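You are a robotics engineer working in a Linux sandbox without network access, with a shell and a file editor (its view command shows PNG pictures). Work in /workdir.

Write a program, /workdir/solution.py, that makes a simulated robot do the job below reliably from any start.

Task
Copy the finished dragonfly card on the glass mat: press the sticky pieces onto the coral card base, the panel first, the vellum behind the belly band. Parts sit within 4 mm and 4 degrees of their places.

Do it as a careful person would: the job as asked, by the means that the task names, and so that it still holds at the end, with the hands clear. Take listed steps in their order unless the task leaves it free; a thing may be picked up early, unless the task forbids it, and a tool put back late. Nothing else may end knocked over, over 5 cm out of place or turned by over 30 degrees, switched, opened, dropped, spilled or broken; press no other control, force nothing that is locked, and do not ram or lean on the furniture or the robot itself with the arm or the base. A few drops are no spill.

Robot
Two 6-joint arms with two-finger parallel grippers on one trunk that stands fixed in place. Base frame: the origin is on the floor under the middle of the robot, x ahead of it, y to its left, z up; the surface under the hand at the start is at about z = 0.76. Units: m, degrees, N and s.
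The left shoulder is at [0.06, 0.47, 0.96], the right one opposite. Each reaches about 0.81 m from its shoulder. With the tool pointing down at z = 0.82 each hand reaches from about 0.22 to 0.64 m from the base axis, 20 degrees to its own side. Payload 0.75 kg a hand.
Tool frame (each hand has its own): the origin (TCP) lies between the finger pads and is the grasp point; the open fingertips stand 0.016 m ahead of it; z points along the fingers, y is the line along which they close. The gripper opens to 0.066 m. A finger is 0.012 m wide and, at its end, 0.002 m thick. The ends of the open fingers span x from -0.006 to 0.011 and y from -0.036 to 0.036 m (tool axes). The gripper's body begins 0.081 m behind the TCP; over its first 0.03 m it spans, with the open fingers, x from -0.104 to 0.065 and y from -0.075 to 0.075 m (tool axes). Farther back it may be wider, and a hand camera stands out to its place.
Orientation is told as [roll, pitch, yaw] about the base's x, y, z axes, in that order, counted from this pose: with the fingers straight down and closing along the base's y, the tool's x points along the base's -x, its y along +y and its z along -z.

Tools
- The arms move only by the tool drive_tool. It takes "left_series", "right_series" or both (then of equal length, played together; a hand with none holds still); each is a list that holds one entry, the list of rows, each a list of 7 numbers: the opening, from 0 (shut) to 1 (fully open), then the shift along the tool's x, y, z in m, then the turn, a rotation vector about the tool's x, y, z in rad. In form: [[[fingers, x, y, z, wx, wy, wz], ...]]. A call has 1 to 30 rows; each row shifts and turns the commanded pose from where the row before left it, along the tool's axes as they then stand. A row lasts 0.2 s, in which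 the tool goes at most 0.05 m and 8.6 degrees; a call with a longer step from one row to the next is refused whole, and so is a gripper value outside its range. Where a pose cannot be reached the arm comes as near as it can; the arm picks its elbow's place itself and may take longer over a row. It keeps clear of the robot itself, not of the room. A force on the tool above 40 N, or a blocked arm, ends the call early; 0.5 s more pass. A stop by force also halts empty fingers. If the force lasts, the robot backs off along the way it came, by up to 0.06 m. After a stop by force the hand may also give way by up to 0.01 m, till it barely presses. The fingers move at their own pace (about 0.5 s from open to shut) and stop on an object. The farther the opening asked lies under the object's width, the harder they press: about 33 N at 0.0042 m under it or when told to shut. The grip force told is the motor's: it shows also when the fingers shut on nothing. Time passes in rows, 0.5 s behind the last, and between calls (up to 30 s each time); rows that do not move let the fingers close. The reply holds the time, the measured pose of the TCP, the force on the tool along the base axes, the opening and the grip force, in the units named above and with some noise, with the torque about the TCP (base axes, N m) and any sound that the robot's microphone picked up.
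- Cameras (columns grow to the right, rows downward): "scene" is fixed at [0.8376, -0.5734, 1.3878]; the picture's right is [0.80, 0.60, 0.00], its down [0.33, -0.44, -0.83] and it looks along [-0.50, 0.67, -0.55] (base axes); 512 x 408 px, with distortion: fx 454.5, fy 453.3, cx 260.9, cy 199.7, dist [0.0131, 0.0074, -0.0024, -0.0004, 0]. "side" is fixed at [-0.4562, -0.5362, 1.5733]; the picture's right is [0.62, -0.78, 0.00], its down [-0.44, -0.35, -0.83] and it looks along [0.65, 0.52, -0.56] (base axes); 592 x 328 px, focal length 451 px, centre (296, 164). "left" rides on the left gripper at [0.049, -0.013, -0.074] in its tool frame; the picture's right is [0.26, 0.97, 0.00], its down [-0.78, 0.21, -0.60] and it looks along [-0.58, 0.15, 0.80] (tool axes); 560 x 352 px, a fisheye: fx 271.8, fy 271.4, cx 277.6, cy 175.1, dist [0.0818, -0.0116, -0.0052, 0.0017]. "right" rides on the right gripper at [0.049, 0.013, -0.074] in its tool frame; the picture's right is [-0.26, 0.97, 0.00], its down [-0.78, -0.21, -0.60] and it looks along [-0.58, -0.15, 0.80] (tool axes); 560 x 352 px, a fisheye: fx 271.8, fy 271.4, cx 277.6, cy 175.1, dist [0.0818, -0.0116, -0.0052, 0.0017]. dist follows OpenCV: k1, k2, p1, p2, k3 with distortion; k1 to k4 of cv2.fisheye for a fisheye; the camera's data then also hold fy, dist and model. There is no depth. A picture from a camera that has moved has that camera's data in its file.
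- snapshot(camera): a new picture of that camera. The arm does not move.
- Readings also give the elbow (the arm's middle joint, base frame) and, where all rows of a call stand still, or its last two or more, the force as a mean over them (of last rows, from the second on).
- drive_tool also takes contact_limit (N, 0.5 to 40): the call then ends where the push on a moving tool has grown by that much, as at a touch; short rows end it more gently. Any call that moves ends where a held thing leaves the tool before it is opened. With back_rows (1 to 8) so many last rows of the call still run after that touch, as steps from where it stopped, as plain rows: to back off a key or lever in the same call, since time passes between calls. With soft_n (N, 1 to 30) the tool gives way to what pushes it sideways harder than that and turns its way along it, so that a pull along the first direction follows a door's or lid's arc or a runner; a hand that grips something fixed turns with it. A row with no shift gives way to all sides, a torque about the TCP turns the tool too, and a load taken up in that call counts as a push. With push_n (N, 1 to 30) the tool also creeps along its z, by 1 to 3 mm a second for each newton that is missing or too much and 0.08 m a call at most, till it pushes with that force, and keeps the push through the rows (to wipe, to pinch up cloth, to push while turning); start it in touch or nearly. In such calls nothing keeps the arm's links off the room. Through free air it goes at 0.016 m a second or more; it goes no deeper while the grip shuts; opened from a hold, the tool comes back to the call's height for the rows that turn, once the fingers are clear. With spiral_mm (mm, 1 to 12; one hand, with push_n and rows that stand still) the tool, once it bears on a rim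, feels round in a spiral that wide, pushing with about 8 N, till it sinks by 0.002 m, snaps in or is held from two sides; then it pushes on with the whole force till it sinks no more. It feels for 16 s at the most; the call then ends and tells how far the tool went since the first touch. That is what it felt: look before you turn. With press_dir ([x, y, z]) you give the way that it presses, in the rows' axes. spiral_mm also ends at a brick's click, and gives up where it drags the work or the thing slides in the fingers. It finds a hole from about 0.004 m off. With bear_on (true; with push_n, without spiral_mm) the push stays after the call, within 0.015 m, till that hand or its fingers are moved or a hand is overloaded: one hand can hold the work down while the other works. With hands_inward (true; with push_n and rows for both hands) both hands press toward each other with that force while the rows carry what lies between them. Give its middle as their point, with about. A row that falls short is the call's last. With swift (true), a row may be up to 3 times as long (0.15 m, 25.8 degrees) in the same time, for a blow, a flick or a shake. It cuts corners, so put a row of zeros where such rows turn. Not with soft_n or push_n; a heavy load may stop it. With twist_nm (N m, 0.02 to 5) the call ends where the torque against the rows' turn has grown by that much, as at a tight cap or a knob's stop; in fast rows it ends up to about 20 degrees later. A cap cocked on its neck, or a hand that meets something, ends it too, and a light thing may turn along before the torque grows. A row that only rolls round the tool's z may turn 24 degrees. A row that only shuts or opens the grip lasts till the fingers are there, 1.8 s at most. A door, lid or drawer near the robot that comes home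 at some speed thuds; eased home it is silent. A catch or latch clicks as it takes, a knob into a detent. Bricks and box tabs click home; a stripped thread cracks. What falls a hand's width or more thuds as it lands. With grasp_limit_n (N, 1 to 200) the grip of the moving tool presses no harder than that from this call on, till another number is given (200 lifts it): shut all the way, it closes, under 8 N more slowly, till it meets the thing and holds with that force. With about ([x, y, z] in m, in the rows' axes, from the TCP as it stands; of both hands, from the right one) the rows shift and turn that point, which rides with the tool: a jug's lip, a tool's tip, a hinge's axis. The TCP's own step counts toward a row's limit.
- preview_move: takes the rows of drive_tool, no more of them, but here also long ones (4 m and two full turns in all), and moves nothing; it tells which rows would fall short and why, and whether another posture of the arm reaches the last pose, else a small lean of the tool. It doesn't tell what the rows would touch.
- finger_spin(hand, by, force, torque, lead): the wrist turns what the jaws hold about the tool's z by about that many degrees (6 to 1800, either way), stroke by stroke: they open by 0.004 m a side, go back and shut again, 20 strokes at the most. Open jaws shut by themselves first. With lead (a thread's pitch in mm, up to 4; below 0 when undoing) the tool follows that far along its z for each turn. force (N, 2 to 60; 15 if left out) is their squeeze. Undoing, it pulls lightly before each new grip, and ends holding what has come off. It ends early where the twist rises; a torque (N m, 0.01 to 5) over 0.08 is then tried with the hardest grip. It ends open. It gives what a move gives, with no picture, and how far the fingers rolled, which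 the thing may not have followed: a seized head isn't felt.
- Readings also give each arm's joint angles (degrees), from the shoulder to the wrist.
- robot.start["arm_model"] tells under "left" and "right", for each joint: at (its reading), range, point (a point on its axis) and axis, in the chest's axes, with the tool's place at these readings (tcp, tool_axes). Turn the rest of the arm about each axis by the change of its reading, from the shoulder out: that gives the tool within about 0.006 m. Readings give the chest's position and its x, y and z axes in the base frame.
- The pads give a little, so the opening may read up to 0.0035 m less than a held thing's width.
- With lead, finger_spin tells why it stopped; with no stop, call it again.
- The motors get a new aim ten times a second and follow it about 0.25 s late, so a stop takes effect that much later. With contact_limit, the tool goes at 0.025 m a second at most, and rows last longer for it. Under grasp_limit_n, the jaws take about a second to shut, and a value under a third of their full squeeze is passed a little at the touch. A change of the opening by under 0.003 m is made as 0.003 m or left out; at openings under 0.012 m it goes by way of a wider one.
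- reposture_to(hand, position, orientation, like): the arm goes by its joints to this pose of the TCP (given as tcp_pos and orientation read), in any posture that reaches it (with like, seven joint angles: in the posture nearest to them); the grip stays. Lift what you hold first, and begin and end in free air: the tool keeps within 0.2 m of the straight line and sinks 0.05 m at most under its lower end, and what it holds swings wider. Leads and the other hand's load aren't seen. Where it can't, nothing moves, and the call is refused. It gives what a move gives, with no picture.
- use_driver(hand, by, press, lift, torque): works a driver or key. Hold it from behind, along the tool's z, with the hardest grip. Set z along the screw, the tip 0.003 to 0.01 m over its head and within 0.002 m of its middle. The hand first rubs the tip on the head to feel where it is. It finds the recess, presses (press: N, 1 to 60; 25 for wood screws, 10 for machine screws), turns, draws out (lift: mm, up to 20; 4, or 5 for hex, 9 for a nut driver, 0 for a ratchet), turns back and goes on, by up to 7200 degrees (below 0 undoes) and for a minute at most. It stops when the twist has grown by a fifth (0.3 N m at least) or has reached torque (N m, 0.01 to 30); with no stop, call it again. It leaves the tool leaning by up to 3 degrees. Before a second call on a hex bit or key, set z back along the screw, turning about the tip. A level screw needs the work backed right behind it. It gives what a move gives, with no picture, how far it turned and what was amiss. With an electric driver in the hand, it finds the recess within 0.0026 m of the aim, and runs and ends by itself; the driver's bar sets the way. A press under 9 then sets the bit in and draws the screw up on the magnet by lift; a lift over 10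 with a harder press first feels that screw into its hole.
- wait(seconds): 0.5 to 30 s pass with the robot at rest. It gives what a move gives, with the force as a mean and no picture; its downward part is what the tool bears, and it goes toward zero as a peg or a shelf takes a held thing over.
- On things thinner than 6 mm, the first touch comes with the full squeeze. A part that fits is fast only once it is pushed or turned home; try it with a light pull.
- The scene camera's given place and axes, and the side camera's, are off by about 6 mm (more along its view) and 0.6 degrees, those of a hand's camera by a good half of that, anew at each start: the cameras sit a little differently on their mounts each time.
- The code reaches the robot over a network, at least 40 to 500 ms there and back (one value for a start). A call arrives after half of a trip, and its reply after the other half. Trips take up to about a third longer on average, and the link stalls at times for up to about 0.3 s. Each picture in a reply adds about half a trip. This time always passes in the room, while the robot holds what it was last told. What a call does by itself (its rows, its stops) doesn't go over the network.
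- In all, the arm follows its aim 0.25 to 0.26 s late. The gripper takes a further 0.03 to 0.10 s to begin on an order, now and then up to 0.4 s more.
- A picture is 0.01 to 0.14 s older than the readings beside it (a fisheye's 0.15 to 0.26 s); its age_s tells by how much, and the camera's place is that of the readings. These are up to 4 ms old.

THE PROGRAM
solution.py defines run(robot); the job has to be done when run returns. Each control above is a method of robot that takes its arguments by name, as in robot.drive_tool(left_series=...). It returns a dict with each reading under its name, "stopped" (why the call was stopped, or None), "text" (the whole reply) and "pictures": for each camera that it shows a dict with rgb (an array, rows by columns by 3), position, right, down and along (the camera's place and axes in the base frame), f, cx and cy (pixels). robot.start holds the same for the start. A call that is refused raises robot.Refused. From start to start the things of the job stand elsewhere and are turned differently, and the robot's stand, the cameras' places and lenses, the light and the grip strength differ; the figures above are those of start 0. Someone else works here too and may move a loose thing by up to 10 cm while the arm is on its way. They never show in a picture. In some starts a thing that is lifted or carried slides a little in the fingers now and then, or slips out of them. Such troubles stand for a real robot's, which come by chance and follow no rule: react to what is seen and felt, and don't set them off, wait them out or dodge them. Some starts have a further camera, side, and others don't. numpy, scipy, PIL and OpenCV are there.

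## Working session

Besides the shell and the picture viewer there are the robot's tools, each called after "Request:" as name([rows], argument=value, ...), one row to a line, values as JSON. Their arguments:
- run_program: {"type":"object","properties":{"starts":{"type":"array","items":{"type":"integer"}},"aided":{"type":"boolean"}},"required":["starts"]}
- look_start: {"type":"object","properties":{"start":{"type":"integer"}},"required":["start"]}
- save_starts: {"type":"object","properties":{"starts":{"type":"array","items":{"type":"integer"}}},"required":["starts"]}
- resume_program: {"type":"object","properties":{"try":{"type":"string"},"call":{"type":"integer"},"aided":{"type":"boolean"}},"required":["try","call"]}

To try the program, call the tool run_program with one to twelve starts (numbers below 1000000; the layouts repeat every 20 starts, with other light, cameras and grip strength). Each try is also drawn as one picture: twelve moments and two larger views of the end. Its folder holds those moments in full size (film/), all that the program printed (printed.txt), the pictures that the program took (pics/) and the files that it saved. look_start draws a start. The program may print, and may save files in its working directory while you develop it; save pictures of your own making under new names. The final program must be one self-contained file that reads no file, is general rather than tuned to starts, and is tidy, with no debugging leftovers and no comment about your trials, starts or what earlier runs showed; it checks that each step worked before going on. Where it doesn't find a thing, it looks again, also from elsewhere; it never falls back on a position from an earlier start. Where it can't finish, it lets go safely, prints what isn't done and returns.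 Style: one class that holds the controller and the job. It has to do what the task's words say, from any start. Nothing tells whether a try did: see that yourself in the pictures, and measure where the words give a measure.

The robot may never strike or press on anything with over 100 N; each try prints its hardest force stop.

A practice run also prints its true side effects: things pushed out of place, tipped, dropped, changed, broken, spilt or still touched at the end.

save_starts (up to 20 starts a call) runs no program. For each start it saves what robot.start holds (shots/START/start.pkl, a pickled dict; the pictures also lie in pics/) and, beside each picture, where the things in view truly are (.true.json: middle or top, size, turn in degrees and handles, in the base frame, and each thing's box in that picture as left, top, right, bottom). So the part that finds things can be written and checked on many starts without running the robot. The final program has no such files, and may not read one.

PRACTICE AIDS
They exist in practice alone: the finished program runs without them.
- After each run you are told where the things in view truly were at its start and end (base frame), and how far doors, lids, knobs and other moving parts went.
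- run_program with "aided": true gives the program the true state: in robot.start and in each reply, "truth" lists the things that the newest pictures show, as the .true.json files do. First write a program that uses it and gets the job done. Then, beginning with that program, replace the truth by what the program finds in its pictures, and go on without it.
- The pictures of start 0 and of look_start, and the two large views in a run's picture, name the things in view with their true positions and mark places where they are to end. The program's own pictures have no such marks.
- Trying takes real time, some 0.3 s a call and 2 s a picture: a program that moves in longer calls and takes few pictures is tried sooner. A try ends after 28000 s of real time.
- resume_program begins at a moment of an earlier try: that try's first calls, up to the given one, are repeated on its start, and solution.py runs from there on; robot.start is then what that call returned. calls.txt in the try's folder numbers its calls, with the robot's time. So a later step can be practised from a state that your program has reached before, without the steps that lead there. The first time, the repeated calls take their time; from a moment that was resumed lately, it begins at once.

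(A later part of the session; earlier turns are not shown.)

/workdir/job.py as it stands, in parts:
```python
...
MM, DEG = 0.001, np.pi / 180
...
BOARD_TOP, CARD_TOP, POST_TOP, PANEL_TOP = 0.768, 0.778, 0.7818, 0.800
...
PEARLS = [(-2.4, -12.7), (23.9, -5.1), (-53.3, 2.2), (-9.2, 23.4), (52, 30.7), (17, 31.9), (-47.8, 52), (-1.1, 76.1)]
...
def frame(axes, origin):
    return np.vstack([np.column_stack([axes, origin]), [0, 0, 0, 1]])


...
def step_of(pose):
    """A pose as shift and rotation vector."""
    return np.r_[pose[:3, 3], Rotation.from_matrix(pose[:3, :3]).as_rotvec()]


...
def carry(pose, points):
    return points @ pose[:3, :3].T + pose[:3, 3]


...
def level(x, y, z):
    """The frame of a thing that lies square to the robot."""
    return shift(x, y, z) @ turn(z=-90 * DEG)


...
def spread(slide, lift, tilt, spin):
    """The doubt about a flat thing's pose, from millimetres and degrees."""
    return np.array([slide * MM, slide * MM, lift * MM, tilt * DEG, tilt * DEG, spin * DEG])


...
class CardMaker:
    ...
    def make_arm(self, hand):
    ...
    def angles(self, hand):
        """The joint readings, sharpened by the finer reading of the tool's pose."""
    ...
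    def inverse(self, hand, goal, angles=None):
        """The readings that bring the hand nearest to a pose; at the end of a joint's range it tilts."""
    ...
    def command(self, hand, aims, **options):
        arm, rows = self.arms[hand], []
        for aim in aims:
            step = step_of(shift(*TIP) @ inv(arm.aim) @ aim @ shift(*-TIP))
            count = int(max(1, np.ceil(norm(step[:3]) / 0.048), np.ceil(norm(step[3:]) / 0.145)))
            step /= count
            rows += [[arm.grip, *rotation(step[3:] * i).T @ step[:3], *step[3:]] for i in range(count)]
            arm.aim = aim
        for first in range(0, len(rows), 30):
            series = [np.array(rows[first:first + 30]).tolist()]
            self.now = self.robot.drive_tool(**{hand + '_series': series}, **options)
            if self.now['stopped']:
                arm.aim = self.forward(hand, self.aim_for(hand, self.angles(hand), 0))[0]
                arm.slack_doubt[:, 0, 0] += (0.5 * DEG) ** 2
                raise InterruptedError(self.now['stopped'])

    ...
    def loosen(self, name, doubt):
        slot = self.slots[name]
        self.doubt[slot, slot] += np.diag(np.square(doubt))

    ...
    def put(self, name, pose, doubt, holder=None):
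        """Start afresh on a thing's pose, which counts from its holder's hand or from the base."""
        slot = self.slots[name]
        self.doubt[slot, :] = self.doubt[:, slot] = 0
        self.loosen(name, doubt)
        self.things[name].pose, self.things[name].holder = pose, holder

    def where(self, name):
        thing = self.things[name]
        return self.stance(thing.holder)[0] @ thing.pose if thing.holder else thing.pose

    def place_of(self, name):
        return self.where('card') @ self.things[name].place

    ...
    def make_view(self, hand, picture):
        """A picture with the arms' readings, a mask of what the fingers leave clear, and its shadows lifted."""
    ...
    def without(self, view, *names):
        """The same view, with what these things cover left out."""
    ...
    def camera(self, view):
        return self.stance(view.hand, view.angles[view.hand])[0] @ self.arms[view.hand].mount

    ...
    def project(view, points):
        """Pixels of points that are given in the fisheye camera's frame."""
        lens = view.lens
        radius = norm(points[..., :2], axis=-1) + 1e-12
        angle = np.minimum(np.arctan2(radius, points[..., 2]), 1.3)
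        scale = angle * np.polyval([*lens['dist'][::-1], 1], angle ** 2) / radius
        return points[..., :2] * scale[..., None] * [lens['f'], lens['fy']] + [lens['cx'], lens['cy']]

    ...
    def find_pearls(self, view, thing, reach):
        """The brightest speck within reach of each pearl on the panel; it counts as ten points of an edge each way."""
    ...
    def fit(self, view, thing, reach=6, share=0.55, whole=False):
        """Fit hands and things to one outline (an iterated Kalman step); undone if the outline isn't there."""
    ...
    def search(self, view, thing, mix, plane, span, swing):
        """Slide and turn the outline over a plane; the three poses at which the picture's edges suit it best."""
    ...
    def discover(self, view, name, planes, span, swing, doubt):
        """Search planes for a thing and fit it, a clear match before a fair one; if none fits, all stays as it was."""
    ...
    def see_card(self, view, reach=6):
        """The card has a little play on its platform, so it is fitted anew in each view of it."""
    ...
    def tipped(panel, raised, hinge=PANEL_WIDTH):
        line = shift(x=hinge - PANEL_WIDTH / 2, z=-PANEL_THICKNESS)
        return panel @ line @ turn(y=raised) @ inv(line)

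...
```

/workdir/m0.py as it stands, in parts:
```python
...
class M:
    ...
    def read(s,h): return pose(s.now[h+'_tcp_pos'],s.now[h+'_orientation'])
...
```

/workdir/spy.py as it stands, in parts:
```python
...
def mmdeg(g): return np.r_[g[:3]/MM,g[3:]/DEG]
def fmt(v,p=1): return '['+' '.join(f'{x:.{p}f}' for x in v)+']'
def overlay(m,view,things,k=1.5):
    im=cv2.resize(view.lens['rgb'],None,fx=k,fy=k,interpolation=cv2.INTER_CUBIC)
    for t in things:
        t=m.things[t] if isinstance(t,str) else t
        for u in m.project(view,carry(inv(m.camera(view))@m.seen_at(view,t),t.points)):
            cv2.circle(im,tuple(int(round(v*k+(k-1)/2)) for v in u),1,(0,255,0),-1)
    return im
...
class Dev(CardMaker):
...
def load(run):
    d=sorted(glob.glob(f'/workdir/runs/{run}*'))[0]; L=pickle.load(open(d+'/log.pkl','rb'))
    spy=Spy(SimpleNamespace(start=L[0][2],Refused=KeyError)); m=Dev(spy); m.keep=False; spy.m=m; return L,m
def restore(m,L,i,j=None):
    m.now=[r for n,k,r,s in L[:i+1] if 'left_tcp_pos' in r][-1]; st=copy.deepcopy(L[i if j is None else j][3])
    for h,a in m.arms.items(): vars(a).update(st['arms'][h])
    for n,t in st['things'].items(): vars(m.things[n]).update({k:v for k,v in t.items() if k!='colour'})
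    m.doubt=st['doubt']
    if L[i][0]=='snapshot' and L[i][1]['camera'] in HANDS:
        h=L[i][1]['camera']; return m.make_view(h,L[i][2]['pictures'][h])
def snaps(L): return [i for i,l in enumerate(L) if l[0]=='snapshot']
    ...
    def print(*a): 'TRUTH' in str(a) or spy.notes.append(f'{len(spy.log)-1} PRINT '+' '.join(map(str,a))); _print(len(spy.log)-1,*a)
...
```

View /workdir/v/a.png

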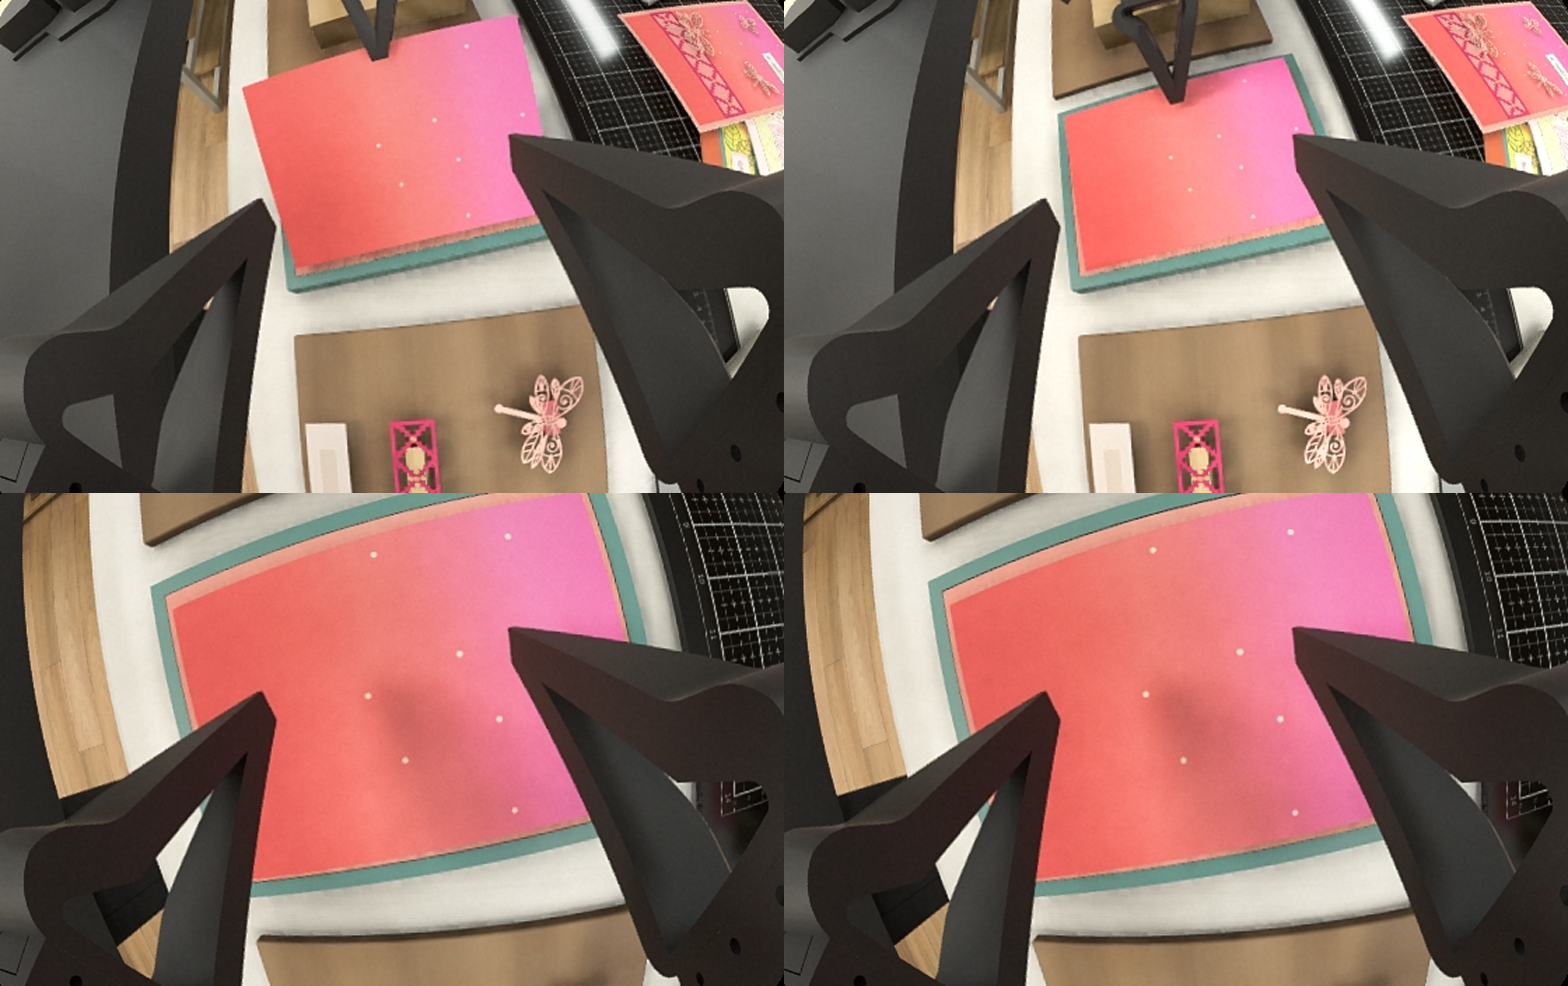

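```bash
cd /workdir && cat > t87.py <<'EOF'
import glob,re,sys,numpy as np
rows=[]
for d in sorted(sum((glob.glob(f'runs/{a}*') for a in sys.argv[1:]),[])):
    try: N=open(d+'/notes.txt').read().split('\n')
    except: continue
    ip=[(i,l) for i,l in enumerate(N) if 'in_place panel' in l]
    pk=[i for i,l in enumerate(N) if 'press panel' in l]
    if not pk: continue
    before=[x for x in ip if x[0]<pk[0]]
    if len(before)<2: continue
    def val(l): return np.array(re.search(r'\[(.*)\]',l).group(1).split(),float)
    def tr(i,n):
        for l in N[i::-1]:
            if f'fit r {n}' in l: return np.array(re.search(r'T\[(.*?)\]',l).group(1).split(','),float)*1e3
    a,b=before[-2],before[-1]; c=ip[-1]
    t=[tr(x[0],'panel')-tr(x[0],'card') for x in (a,b,c)]
    print(d[5:],len(before)-1,'on finger',val(a[1])[[0,1,5]],'flat',val(b[1])[[0,1,5]],'end',val(c[1])[[0,1,5]],'true x',[int(round(-k[1])) for k in t],'card y',[int(round(tr(x[0],'card')[1])) for x in (a,b,c)])
    rows.append([val(a[1])[0],val(b[1])[0],val(c[1])[0],-t[0][1],-t[1][1],-t[2][1]])
r=np.array(rows); print(r.mean(0).round(2),r.std(0).round(2),(r[:,1]-r[:,0]).mean(),(r[:,1]-r[:,0]).std(),(r[:,5]-r[:,2]).mean(),(r[:,5]-r[:,2]).std())
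EOF
python t87.py 053 054 057 058
```

```text
053_start12 1 on finger [-0.1 -1.5 -0.2] flat [ 0.3 -1.  -0.9] end [ 0.3 -1.1 -0.8] true x [0, 1, 0] card y [0, 0, -1]
053_start15 1 on finger [-0.3 -0.9  1.3] flat [ 0.1 -0.3  0.9] end [ 0.1 -0.3  0.9] true x [0, 0, 0] card y [100, 100, 99]
053_start16 1 on finger [ 0.9 -0.8 -0.2] flat [ 2.2 -0.  -0.8] end [ 2.2 -0.  -0.9] true x [1, 2, 3] card y [0, 0, 0]
057_start18 1 on finger [ 0.5 -1.4  0.1] flat [ 1.3 -0.4 -0.5] end [ 1.3 -0.5 -0.4] true x [1, 2, 2] card y [0, 0, 0]
057_start23 1 on finger [ 1.7 -0.2  1. ] flat [1.7 0.4 0.9] end [1.7 0.4 0.8] true x [2, 2, 2] card y [0, 0, 0]
057_start25 1 on finger [ 1.2 -1.4 -0.3] flat [ 1.8 -0.6 -0.7] end [ 1.8 -0.7 -0.7] true x [1, 2, 1] card y [100, 100, 99]
057_start29 1 on finger [ 0.1 -0.4 -0.1] flat [-0.6  0.2 -0.5] end [-0.6  0.1 -0.5] true x [0, 0, 0] card y [100, 100, 100]
057_start3 1 on finger [ 0.9 -0.2  0.7] flat [0.6 1.3 0.4] end [0.7 1.3 0.5] true x [1, 1, 1] card y [0, 0, 0]
057_start47 1 on finger [0.3 0.3 1.6] flat [-0.   1.7  1.4] end [-0.   1.7  1.4] true x [0, 0, 0] card y [50, 50, 49]
057_start48 1 on finger [ 0.4 -1.7 -0.6] flat [ 1.6 -0.9 -1.2] end [ 1.6 -1.  -1.2] true x [1, 2, 2] card y [-50, -50, -50]
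057_start49 3 on finger [ 0.4  0.1 -1.2] flat [ 0.7  1.  -1.5] end [ 0.8  0.9 -1.4] true x [1, 1, 1] card y [100, 100, 100]
057_start50 1 on finger [-0.1  0.2 -0.6] flat [ 1.   0.1 -0.4] end [ 1.   0.2 -0.4] true x [1, 1, 1] card y [-100, -100, -101]
057_start51 1 on finger [ 0.4 -1.9 -0.1] flat [ 0.9 -1.3 -0.4] end [ 0.9 -1.4 -0.5] true x [1, 1, 1] card y [50, 50, 49]
057_start52 1 on finger [-0.2 -1.5 -0.5] flat [ 0.9 -1.5 -0.7] end [ 1.  -1.6 -0.5] true x [0, 1, 1] card y [0, 0, -1]
057_start53 1 on finger [-0.1 -1.7  0.1] flat [ 1.4 -1.1 -0.7] end [ 1.4 -1.1 -0.7] true x [0, 2, 2] card y [0, 0, 0]
058_start3 1 on finger [ 0.7 -0.6  0.4] flat [ 0.2 -1.1  0.3] end [ 0.3 -1.   0.3] true x [1, 0, 1] card y [0, 0, 0]
058_start49 2 on finger [-0.  -0.4  0.4] flat [ 0.4  0.9 -0.3] end [ 0.4  0.9 -0.2] true x [0, 1, 1] card y [100, 100, 100]
058_start50 1 on finger [ 0.2 -0.7 -0.1] flat [ 1.4 -0.7 -0.2] end [ 1.4 -0.7 -0.2] true x [1, 2, 1] card y [-100, -100, -101]
058_start54 2 on finger [ 0.6 -0.1  0.7] flat [0.7 0.9 0.4] end [0.7 0.9 0.3] true x [1, 1, 0] card y [0, 0, -1]
058_start55 2 on finger [ 1.2  0.1 -1.1] flat [ 2.   0.7 -1.5] end [ 2.   0.7 -1.5] true x [2, 2, 2] card y [100, 100, 99]
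058_start56 2 on finger [ 0.5 -0.3 -0. ] flat [ 1.1  0.6 -0.7] end [ 1.1  0.7 -0.7] true x [1, 1, 1] card y [0, 0, -1]
058_start57 1 on finger [0.7 0.7 1.7] flat [1.4 1.6 1.2] end [1.3 1.6 1.2] true x [1, 2, 1] card y [100, 100, 99]
058_start58 1 on finger [-0.6 -1.3 -0.3] flat [ 0.4 -1.  -0.4] end [ 0.4 -1.  -0.5] true x [0, 1, 0] card y [0, 0, -1]
058_start59 1 on finger [ 0.1 -1.1  0.2] flat [ 0.8 -0.  -0.5] end [ 0.9 -0.  -0.5] true x [1, 1, 1] card y [100, 100, 100]
058_start61 1 on finger [1.1 0.5 0.3] flat [1.2 0.9 0.4] end [1.1 0.8 0.4] true x [1, 1, 1] card y [100, 100, 99]
058_start62 3 on finger [ 0.6  0.1 -0.3] flat [ 0.6  1.  -0.8] end [ 0.6  1.  -0.8] true x [1, 1, 0] card y [0, 0, -1]
058_start63 1 on finger [-0.3 -0.8  0. ] flat [ 0.8  0.2 -0.7] end [ 0.9  0.1 -0.7] true x [0, 1, 1] card y [0, 0, 0]
[0.4  0.92 0.94 0.74 1.19 1.  ] [0.53 0.64 0.63 0.58 0.67 0.77] 0.5222222222222223 0.5717635702341604 0.06296296296296296 0.43131851953622924
```

```bash
cd /workdir && for s in 108 106; do ls runs/059_start$s/pics | grep right.png | tr -d '_right.png' | tr '\n' ' '; echo; grep snapshot runs/059_start$s/calls.txt | awk '{print $1}' | tr '\n' ' '; echo; done
```

```text
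000 005 007 010 042 046 051 060 067 071 075 089 113 153 156 158 161 179 181 201 267 269 272 284 286 299 334 336 339 352 354 368 384 386 389 399 401 415 431 433 436 449 451 467 483 485 489 502 504 506 508 510 515 520 522 524 526 528 532 537 540 542 544 546 550 555 557 559 561 563 568 573 575 577 579 581 585 590 592 594 597 599 603 608 610 612 614 616 618 620 622 624 628 650 652 654 656 659 663 668 670 672 674 676 679 684 686 688 690 693 697 702 704 706 708 710 714 719 721 724 726 728 732 737 739 741 743 745 749 
4 6 8 10 12 14 16 19 22 33 36 40 47 53 56 59 70 90 124 126 128 131 146 148 166 226 228 231 242 244 256 289 291 294 306 308 321 336 338 341 350 352 366 381 383 386 398 400 415 431 433 436 449 451 453 455 457 461 466 468 470 472 474 478 483 485 487 489 491 495 500 502 504 506 508 512 517 519 521 523 525 529 534 536 538 540 542 546 551 553 555 557 559 561 563 565 567 570 592 594 596 598 600 604 609 611 613 615 617 620 625 627 629 631 633 637 642 644 646 648 650 654 659 661 663 665 667 671 676 678 680 682 684 688 
000 005 007 010 046 050 056 070 092 138 140 142 146 162 164 181 240 242 246 261 263 276 323 325 328 338 341 365 368 388 391 410 412 419 438 441 444 457 459 462 473 475 486 501 503 506 519 521 532 546 548 551 564 567 579 592 
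4 6 8 10 12 14 16 19 22 35 38 43 53 70 108 110 112 115 128 130 145 199 201 204 218 220 232 276 278 281 290 293 315 318 337 340 358 360 366 385 387 390 403 405 408 418 420 431 445 447 450 462 464 475 488 490 493 506 508 520 533 
```

```bash
cd /workdir && python - <<'EOF'
import cv2,numpy as np,json
def sheet(run,names,out,cols=3,k=1.0):
    ims=[]
    for n in names:
        im=cv2.resize(cv2.imread(f'/workdir/runs/{run}/pics/{n:03d}_right.png'),None,fx=k,fy=k,interpolation=cv2.INTER_CUBIC)
        cv2.putText(im,str(n),(5,22),0,.7,(0,255,255),2); ims.append(im)
        j=json.load(open(f'/workdir/runs/{run}/pics/{n:03d}_right.json')); print(n,j['position'],j['along'])
    while len(ims)%cols: ims.append(ims[0]*0)
    cv2.imwrite(out,np.vstack([np.hstack(ims[i:i+cols]) for i in range(0,len(ims),cols)]))
sheet('059_start108',[485,489,502,504,506,508,510,515,628],'/workdir/v/a.png')
sheet('059_start106',[325,328,338,341,365,368,388,391,410],'/workdir/v/b.png')
EOF
sed -n 432,452p runs/059_start108/calls.txt | tr '\n' ';' | sed 's/drive_tool/d/g'; echo; sed -n 278,345p runs/059_start106/calls.txt | tr '\n' ';' | sed 's/drive_tool/d/g'
```

```text
485 [0.3434, -0.3956, 0.9177] [-0.1815, -0.105, -0.9778]
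489 [0.3425, -0.4011, 0.9] [-0.1905, -0.039, -0.9809]
502 [0.345, -0.3986, 0.9191] [-0.1842, -0.1071, -0.9771]
504 [0.4026, -0.3245, 1.0583] [-0.1695, -0.1352, -0.9762]
506 [0.3423, -0.3941, 0.9208] [-0.1816, -0.0981, -0.9785]
508 [0.401, -0.4246, 1.0553] [-0.178, -0.1351, -0.9747]
510 [0.3576, -0.4021, 0.9182] [-0.1877, -0.0787, -0.9791]
515 [0.3323, -0.3837, 0.8892] [0.066, -0.2096, -0.9756]
628 [0.3916, -0.4164, 0.8785] [-0.5612, 0.0393, -0.8268]
325 [0.4233, -0.1059, 0.9204] [-0.1488, -0.0956, -0.9843]
328 [0.4146, -0.1127, 0.9001] [-0.1204, 0.0428, -0.9918]
338 [0.423, -0.107, 0.9184] [-0.1574, -0.1042, -0.982]
341 [0.3919, -0.0871, 0.8914] [-0.0966, -0.126, -0.9874]
365 [0.4206, -0.1063, 0.9039] [-0.1726, -0.1154, -0.9782]
368 [0.3917, -0.0856, 0.8992] [-0.0882, -0.1162, -0.9893]
388 [0.4243, -0.1072, 0.9063] [-0.1638, -0.1137, -0.9799]
391 [0.398, -0.0858, 0.8837] [-0.1543, -0.1288, -0.9796]
410 [0.3733, 0.1304, 0.8831] [-0.25, -0.1324, -0.9591]
432 868.7 s d;433 868.8 s snapshot;434 870.1 s d;435 872.6 s d;436 872.8 s snapshot;437 878.1 s d;438 880.2 s d;439 882.3 s d;440 884.0 s d;441 885.8 s d;442 887.5 s d;443 889.2 s d;444 892.6 s d;445 893.7 s d;446 898.0 s d;447 900.1 s d;448 901.4 s d;449 901.5 s snapshot;450 905.0 s d;451 905.2 s snapshot;452 908.7 s d;
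278 621.9 s snapshot;279 623.8 s d;280 627.3 s d;281 627.6 s snapshot;282 634.5 s d;283 636.8 s d;284 639.3 s d;285 644.2 s d;286 645.4 s d;287 648.6 s d;288 651.1 s d;289 652.6 s d;290 653.0 s snapshot;291 654.7 s d;292 660.0 s d;293 660.6 s snapshot;294 663.9 s d;295 666.6 s d;296 668.7 s d;297 670.8 s d;298 673.5 s d;299 675.8 s d;300 678.1 s d;301 680.5 s d;302 682.8 s d;303 685.1 s d;304 687.2 s d;305 689.5 s d;306 691.6 s d;307 693.8 s d;308 695.9 s d;309 701.9 s d;310 703.2 s d;311 706.3 s d;312 708.5 s d;313 711.8 s d;314 713.1 s d;315 713.5 s snapshot;316 715.3 s d;317 720.6 s d;318 721.0 s snapshot;319 724.9 s d;320 727.2 s d;321 729.3 s d;322 731.8 s d;323 733.7 s d;324 735.8 s d;325 737.9 s d;326 740.0 s d;327 742.0 s d;328 743.9 s d;329 745.8 s d;330 747.9 s d;331 753.8 s d;332 755.1 s d;333 758.1 s d;334 760.4 s d;335 763.8 s d;336 765.1 s d;337 765.5 s snapshot;338 767.1 s d;339 771.6 s d;340 772.0 s snapshot;341 775.9 s d;342 778.6 s d;343 780.9 s d;344 782.8 s d;345 784.7 s d;
```

View /workdir/v/a.png

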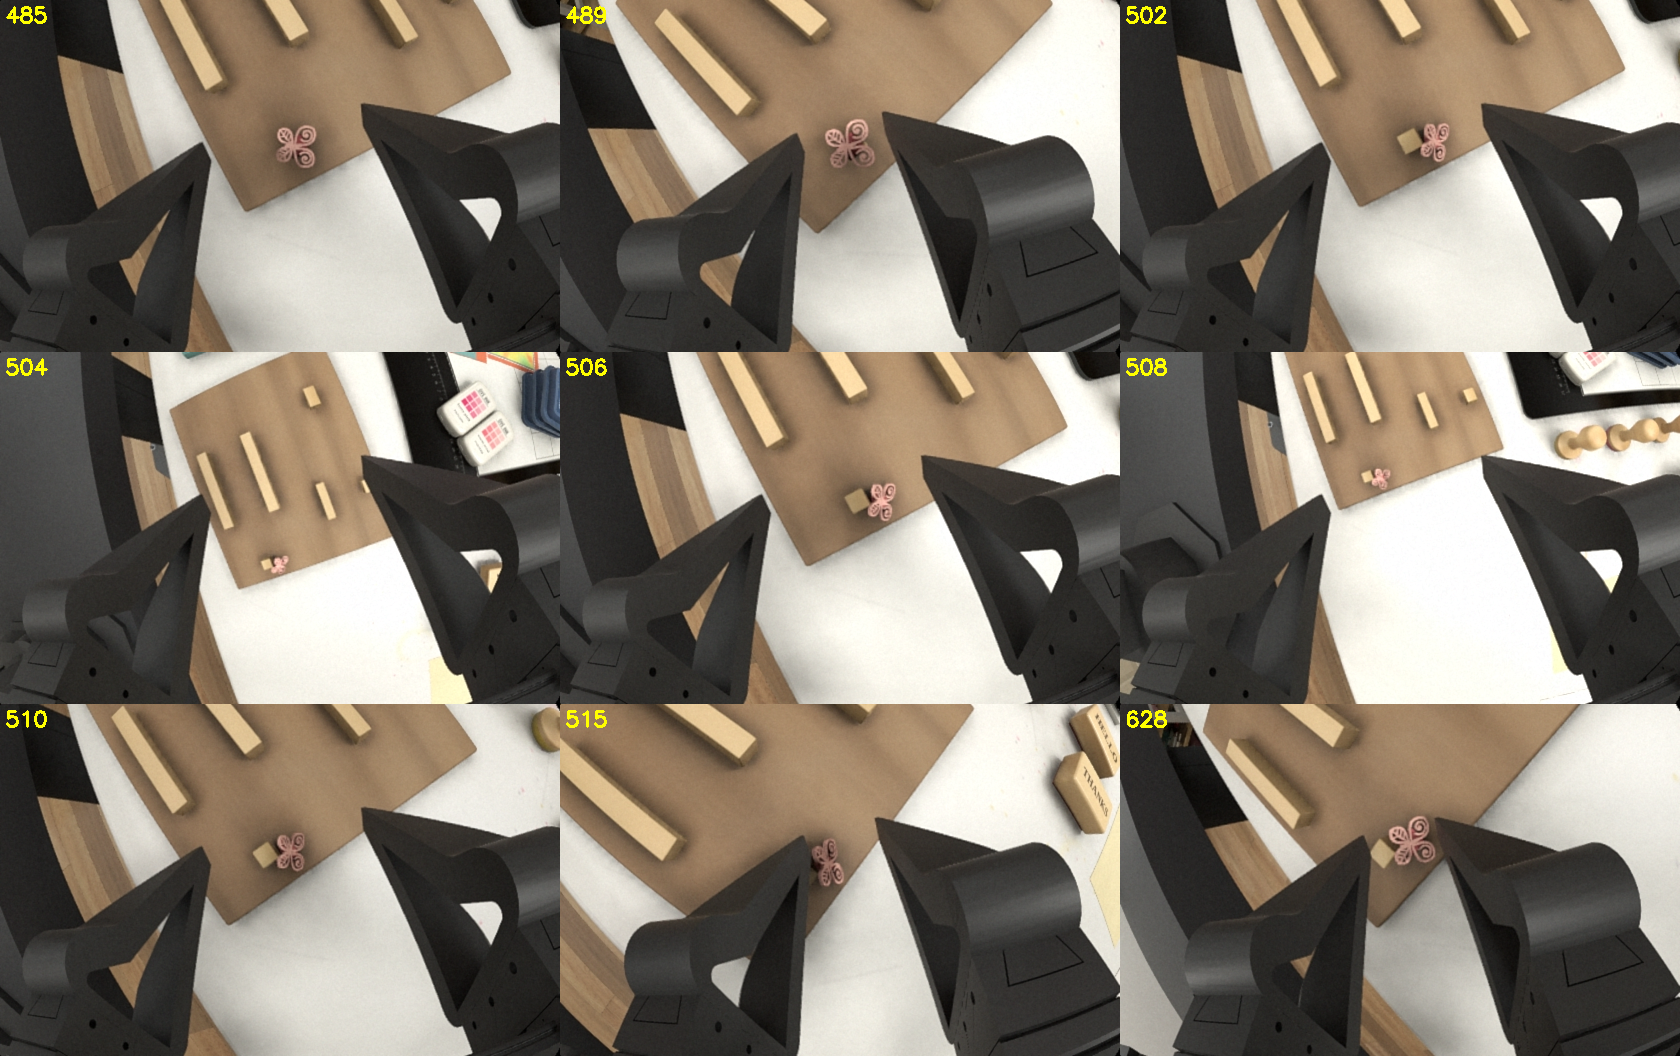

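View /workdir/v/b.png

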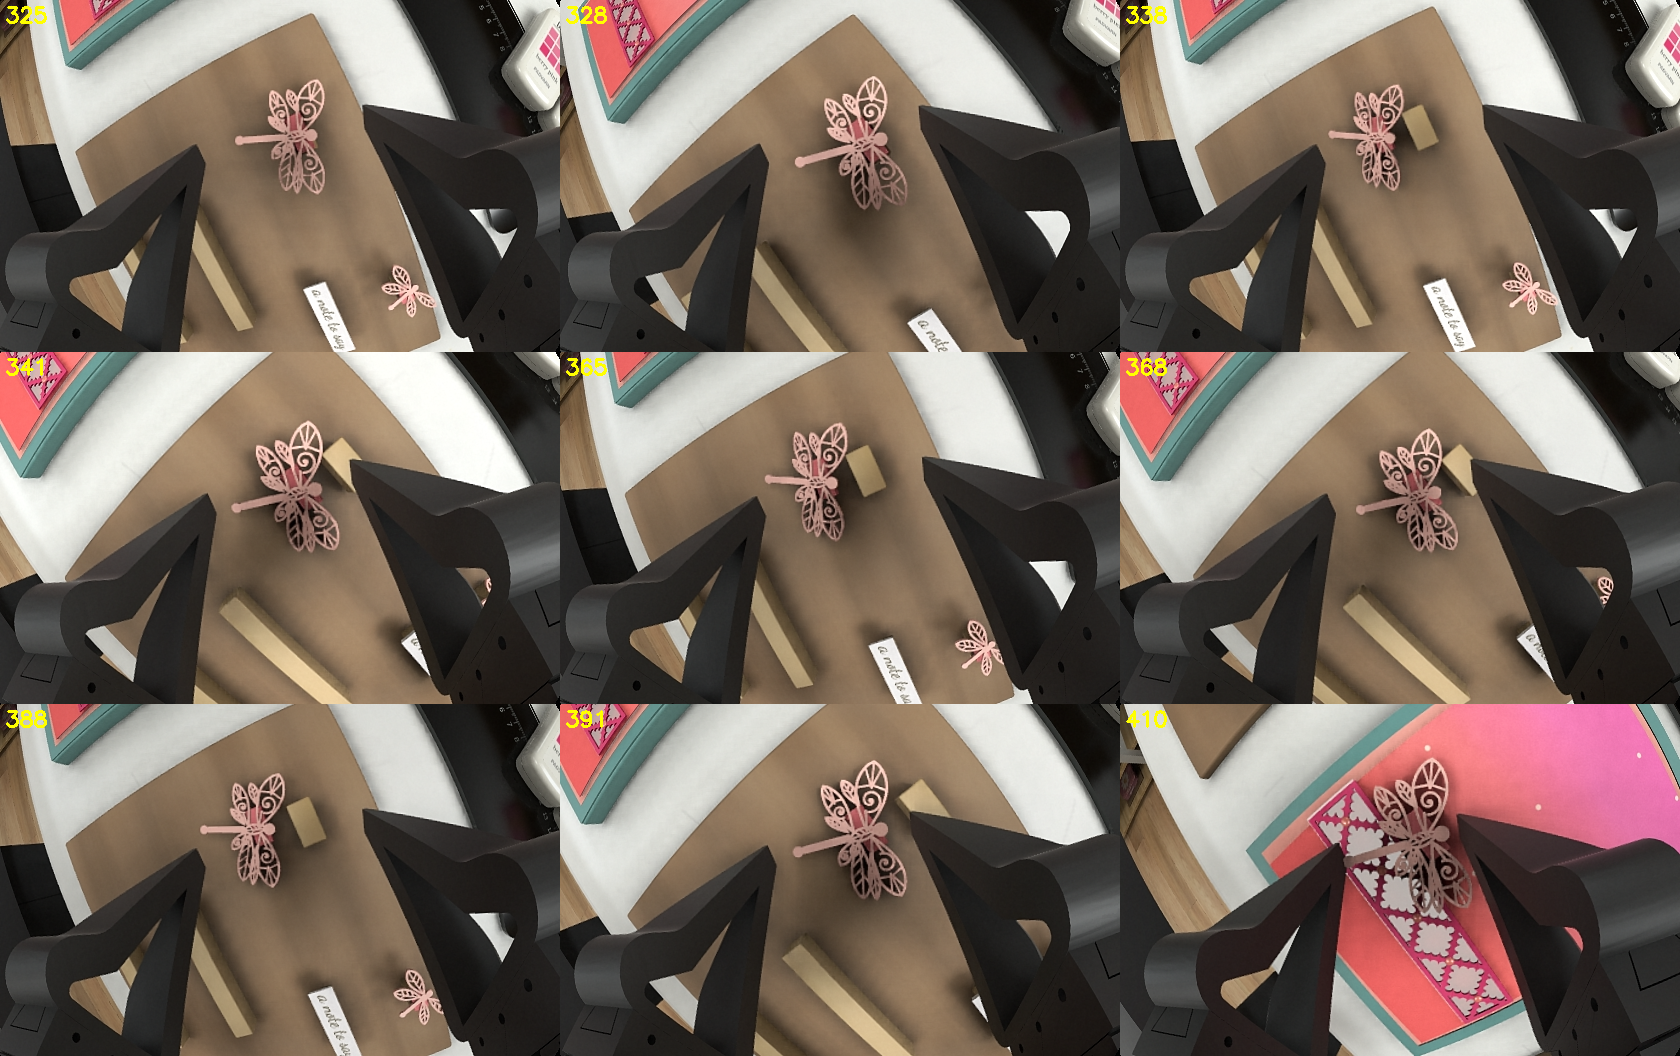

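```bash
cd /workdir && cat > t88.py <<'EOF'
import glob,re,sys,numpy as np,collections
R=collections.defaultdict(list)
for d in sorted(sum((glob.glob(f'runs/{a}*') for a in sys.argv[1:]),[])):
    try: N=open(d+'/notes.txt').read().split('\n')
    except: continue
    seen=set()
    for i,l in enumerate(N):
        m=re.search(r'\d pick (.*) t=',l)
        if not m or m.group(1) in seen: continue
        n=m.group(1); seen.add(n); seg=N[i+1:i+22]
        al=[x for x in seg if ' alight ' in x]; gr=[x for x in seg if 'grip r 0.0' in x]
        if not al or not gr: continue
        a=np.array(re.search(r'\[(.*)\]',al[0]).group(1).split(),float); w=float(gr[0].split('->')[1].split()[0])*1e3
        held=[x for x in seg[seg.index(gr[0]):] if f'fit r {n} ok' in x]
        dd=np.array(re.search(r' d \[(.*?)\]',held[0]).group(1).split(),float) if held else np.full(6,np.nan)
        R[n].append(np.r_[int(al[0].split()[2]),a,w,dd[:3]])
        if any('missed' in x for x in seg[:8]) or np.abs(a[:2]).max()>3 or a[2]>1.2 or np.abs(a[3:]).max()>2.5: print(d[5:],l,'|',al[0].strip(),'w',w,dd,'MISSED' if any('missed' in x for x in seg[:8]) else '')
np.set_printoptions(precision=2,suppress=True,linewidth=200)
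for n,r in R.items(): r=np.array(r); print(n,len(r),'\n  mean',np.nanmean(r,0),'\n  std ',np.nanstd(r,0))
EOF
python t88.py 053 054 055 056 057 058; grep -l "fingers missed" runs/04*/notes.txt runs/05*/notes.txt | wc -l; ls runs | cut -c1-3 | uniq -c | tail -22 | tr '\n' ' '
```

```text
053_start16 421 pick butterfly t=896 | 433   alight 9 [3.7 -1.1 1.2 0.0 -0.8 0.0] w 18.700000000000003 [-0.  -0.4  0.7  0.   0.   0.2] 
055_start22 114 pick vellum t=225 | 125   alight 8 [1.2 3.7 1.1 -0.4 -0.7 0.8] w 26.9 [-0.7 -0.1 -0.1  0.  -0.1 -0.2] 
055_start31 106 pick vellum t=203 | 111   alight 2 [2.4 1.3 1.5 0.4 -0.4 -0.3] w 26.700000000000003 [-0.5 -0.2  0.  -0.  -0.   0.1] 
056_start33 167 pick small dragonfly t=331 | 174   alight 4 [-0.5 0.6 1.3 0.2 0.3 0.4] w 22.4 [-0.5  0.2 -5.   2.9 -1.6  1.3] 
056_start37 213 pick butterfly t=448 | 222   alight 6 [0.9 -0.7 -0.0 -0.4 -0.4 0.3] w 3.6 [nan nan nan nan nan nan] MISSED
056_start39 253 pick butterfly t=521 | 258   alight 2 [0.6 10.0 0.5 2.5 -2.1 2.8] w 18.5 [ 0.3  0.   1.6 -3.   2.4 -2.2] 
056_start39 351 pick large dragonfly t=785 | 364   alight 10 [12.6 20.3 19.8 7.1 -0.7 -3.2] w 0.0 [ 0.5  0.6  3.3 -1.1 -0.2 -0.3] MISSED
057_start18 386 pick small dragonfly t=789 | 394   alight 5 [-3.3 -0.4 -2.2 -0.2 -0.2 0.6] w 22.700000000000003 [ 0.2 -0.1 -0.1 -0.  -0.   0.2] 
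057_start18 432 pick butterfly t=878 | 444   alight 9 [4.0 -2.8 1.0 0.1 -0.6 -0.9] w 18.599999999999998 [ 0.  -0.3  0.8  0.1 -0.  -0.1] 
057_start23 381 pick small dragonfly t=788 | 388   alight 4 [0.7 0.8 2.0 0.2 0.1 0.5] w 22.3 [-0.1 -0.2  0.1 -0.  -0.  -0.4] 
057_start3 203 pick band t=405 | 212   alight 6 [3.2 1.4 2.0 0.5 -0.6 -0.2] w 26.5 [ 0.5 -0.2 -0.2  0.1  0.1  0.3] 
057_start3 276 pick large dragonfly t=539 | 287   alight 8 [-0.1 -0.5 1.3 0.2 0.5 0.5] w 46.4 [ 0.1  0.1 -0.1  0.  -0.1 -0.3] 
057_start3 363 pick small dragonfly t=701 | 374   alight 8 [0.1 -0.1 2.3 0.1 -0.1 1.1] w 3.9 [nan nan nan nan nan nan] MISSED
057_start49 428 pick small dragonfly t=932 | 441   alight 10 [1.1 -0.3 3.2 0.3 -0.2 1.0] w 14.7 [ 0.8  0.6 -2.6  1.4 12.3 -0.4] MISSED
058_start57 290 pick large dragonfly t=564 | 300   alight 7 [-1.2 -3.2 0.4 -0.0 0.5 -0.1] w 46.5 [ 0.1  0.1  0.2  0.1 -0.   0.6] 
058_start57 474 pick butterfly t=896 | 487   alight 10 [1.0 3.2 -0.1 0.4 -0.1 -0.7] w 18.599999999999998 [-0.5 -0.1  0.4  0.1  0.   0.1] 
vellum 38 
  mean [ 6.76  0.41 -0.09 -0.01 -0.13 -0.17  0.02 26.77 -0.11 -0.09 -0.31] 
  std  [1.55 1.07 1.08 0.62 0.23 0.29 0.39 0.11 0.38 0.13 0.26]
band 51 
  mean [ 5.92  0.14 -0.23 -0.23 -0.05  0.04 -0.08 26.4  -0.21  0.29  1.32] 
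  std  [1.58 1.   0.98 0.83 0.28 0.35 0.34 0.14 1.21 0.95 3.28]
large dragonfly 44 
  mean [ 6.8   0.08  0.24 -0.02  0.12  0.   -0.04 45.33 -0.01  0.07 -0.83] 
  std  [1.32 2.08 3.17 3.13 1.1  0.32 0.6  6.91 0.76 0.36 2.39]
label 43 
  mean [ 5.91  0.01 -0.26 -0.25  0.02 -0.    0.02 12.97 -0.29  0.04 -0.42] 
  std  [1.7  0.86 0.78 0.87 0.24 0.33 0.35 0.11 1.01 0.41 4.32]
small dragonfly 40 
  mean [ 5.53  0.01  0.07 -0.14 -0.07 -0.13  0.61 21.76 -0.06 -0.05 -0.36] 
  std  [1.86 0.9  0.57 1.05 0.25 0.24 0.34 3.1  0.46 0.38 2.64]
butterfly 34 
  mean [ 7.15  0.55  0.39  0.04  0.08 -0.22  0.09 18.14 -0.2   0.04  0.79] 
  std  [1.72 1.52 2.03 0.62 0.46 0.47 0.66 2.53 0.8  0.6  2.26]
20
      1 038       1 039       1 040       3 041       4 042       1 043       1 044       1 045       1 046       1 047       6 048       2 049       4 050       6 051       7 052       3 053       1 054      12 055      12 056      12 057      12 058      12 059 
```

```bash
cd /workdir && cat > t89.py <<'EOF'
# measure panel vs card in the pictures of a plain run
exec(open('job.py').read()); exec(open('spy.py').read())
import json,os
L,m=load('058_start3'); base=[i for i in snaps(L) if L[i][1]['camera']=='right']
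def view_of(d,n):
    j=json.load(open(f'{d}/pics/{n}_right.json')); j['rgb']=cv2.imread(f'{d}/pics/{n}_right.png')[...,::-1].copy()
    restore(m,L,70); a=m.arms['right']; a.offsets=np.zeros(6); a.mount=m.make_arm('right').mount if False else MOUNT
    C=frame(Rotation.from_matrix(np.transpose([j['right'],j['down'],j['along']])).as_matrix(),j['position'])
    v=m.make_view('right',j); v.angles['right']=m.inverse('right',C@inv(a.mount)); v.clear=cv2.erode(v.clear,np.ones((15,15)))
    m.doubt=m.doubt*0; m.loosen(('right','joints'),np.array([1,1,1,3,3,3])*DEG); m.loosen(('right','camera'),np.r_[3*MM,3*MM,6*MM,[.4*DEG]*3])
    return v,C
m.now=L[0][2]; MOUNT=m.make_arm('right').mount
CARD={100:(.385,.1),101:(.385,.1),102:(.385,0),103:(.385,0),104:(.435,0),105:(.385,.1),106:(.385,.1),107:(.435,.05),108:(.385,-.05),109:(.385,.1),110:(.385,-.1),111:(.385,.05)}
for s,c in CARD.items():
    d=f'runs/059_start{s}'; ns=sorted(p[:3] for p in os.listdir(d+'/pics') if p.endswith('_right.png'))
    P=[json.load(open(f'{d}/pics/{n}_right.json'))['position'] for n in ns]
    k=[i for i in range(4,len(ns)) if P[i][2]<.94 and abs(P[i][1]-c[1])<.03][0]; out=[]
    for n,tip in ((ns[k-1],1),(ns[k],0),(ns[k+1],0)):
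        v,C=view_of(d,n); best=None
        m.put('card',level(*c,CARD_TOP),spread(1,.1,.05,1)); m.put('panel',level(*c,.78),spread(1,1,1,1))
        if not m.discover(v,'card',[level(*c,CARD_TOP)],(.04,.04),8*DEG,spread(10,.1,.05,3)): out.append('nocard'); continue
        m.put('panel',m.tipped(m.place_of('panel'),tip*4.5*DEG),spread(4,.5 if tip else .1,.4 if tip else .05,2))
        ok=m.fit(v,m.things['panel'],13); m.see_card(m.without(v,'panel') if tip else v,4); m.fit(v,m.things['panel'],4)
        out.append(f"{n} {'' if ok else 'FAIL'}{fmt(mmdeg(step_of(inv(m.place_of('panel'))@m.where('panel')))[[0,1,5]])}")
    print(s,*out)
EOF
python t89.py
```

```text
100 057 [1.2 1.6 1.0] 083 [1.9 1.2 0.8] 126 [1.9 1.3 0.7]
101 067 [1.6 0.2 -0.6] 095 [2.8 1.9 -1.6] 144 [2.7 1.9 -1.6]
102 nocard 080 [-1.0 0.4 0.3] 125 [-1.1 0.3 0.3]
103 060 [0.8 0.6 0.6] 086 [1.9 0.3 0.1] 126 [1.9 0.3 0.1]
104 063 [0.4 -1.1 -0.3] 086 [1.7 -0.9 -0.6] 136 [1.6 -0.9 -0.7]
105 059 [0.8 -0.3 -0.1] 086 [1.5 0.3 -0.7] 125 [1.5 0.4 -0.8]
106 070 [0.2 0.3 1.4] 092 [0.5 -0.8 1.3] 138 [0.5 -0.8 1.5]
107 070 [-0.2 -0.7 -0.0] 095 [0.5 -0.1 -0.7] 140 [0.5 -0.3 -0.7]
108 089 [-0.1 -0.6 -0.2] nocard nocard
109 061 [0.8 1.1 1.1] 088 [0.8 0.1 0.9] 129 [0.6 0.2 0.9]
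110 065 [-0.0 3.0 1.3] 090 [1.4 1.6 1.1] 133 [1.3 1.6 1.1]
111 070 [0.5 0.6 -0.3] 097 [0.7 0.5 -0.2] 145 [0.8 0.4 -0.3]
```

```bash
cd /workdir && cat > t90.py <<'EOF'
src=open('t89.py').read(); exec(src[:src.index('for s,c in')])
ims=[]
for s,n in ((100,'083'),(101,'095')):
    c=CARD[s]; v,C=view_of(f'runs/059_start{s}',n)
    m.put('card',level(*c,CARD_TOP),spread(1,.1,.05,1))
    m.discover(v,'card',[level(*c,CARD_TOP)],(.04,.04),8*DEG,spread(10,.1,.05,3)); print(m.last)
    m.put('panel',m.place_of('panel'),spread(4,.1,.05,2)); m.fit(v,m.things['panel'],13); print(m.last)
    e=m.find_pearls(v,m.things['panel'],6); print(e.miss[::20].round(2),e.found[::20])
    im=overlay(m,v,['card','panel'],2.6)
    for u in m.project(v,carry(inv(m.camera(v))@m.where('panel'),np.pad(np.array(PEARLS)*MM,((0,0),(0,1))))): cv2.circle(im,tuple(int(round(x*2.6+.8)) for x in u),10,(0,0,255),1)
    ims.append(im[:800,200:1300])
cv2.imwrite('v/a.png',np.vstack(ims)[...,::-1])
EOF
python t90.py
```

```text
1.0
1.0
[0.2  0.28 0.45 0.2  0.28 0.2  0.2 ] [ True  True  True  True  True  True  True False]
1.0
1.0
[0.2  0.2  0.2  0.   0.28 0.   0.28] [ True  True  True  True  True  True  True False]
```

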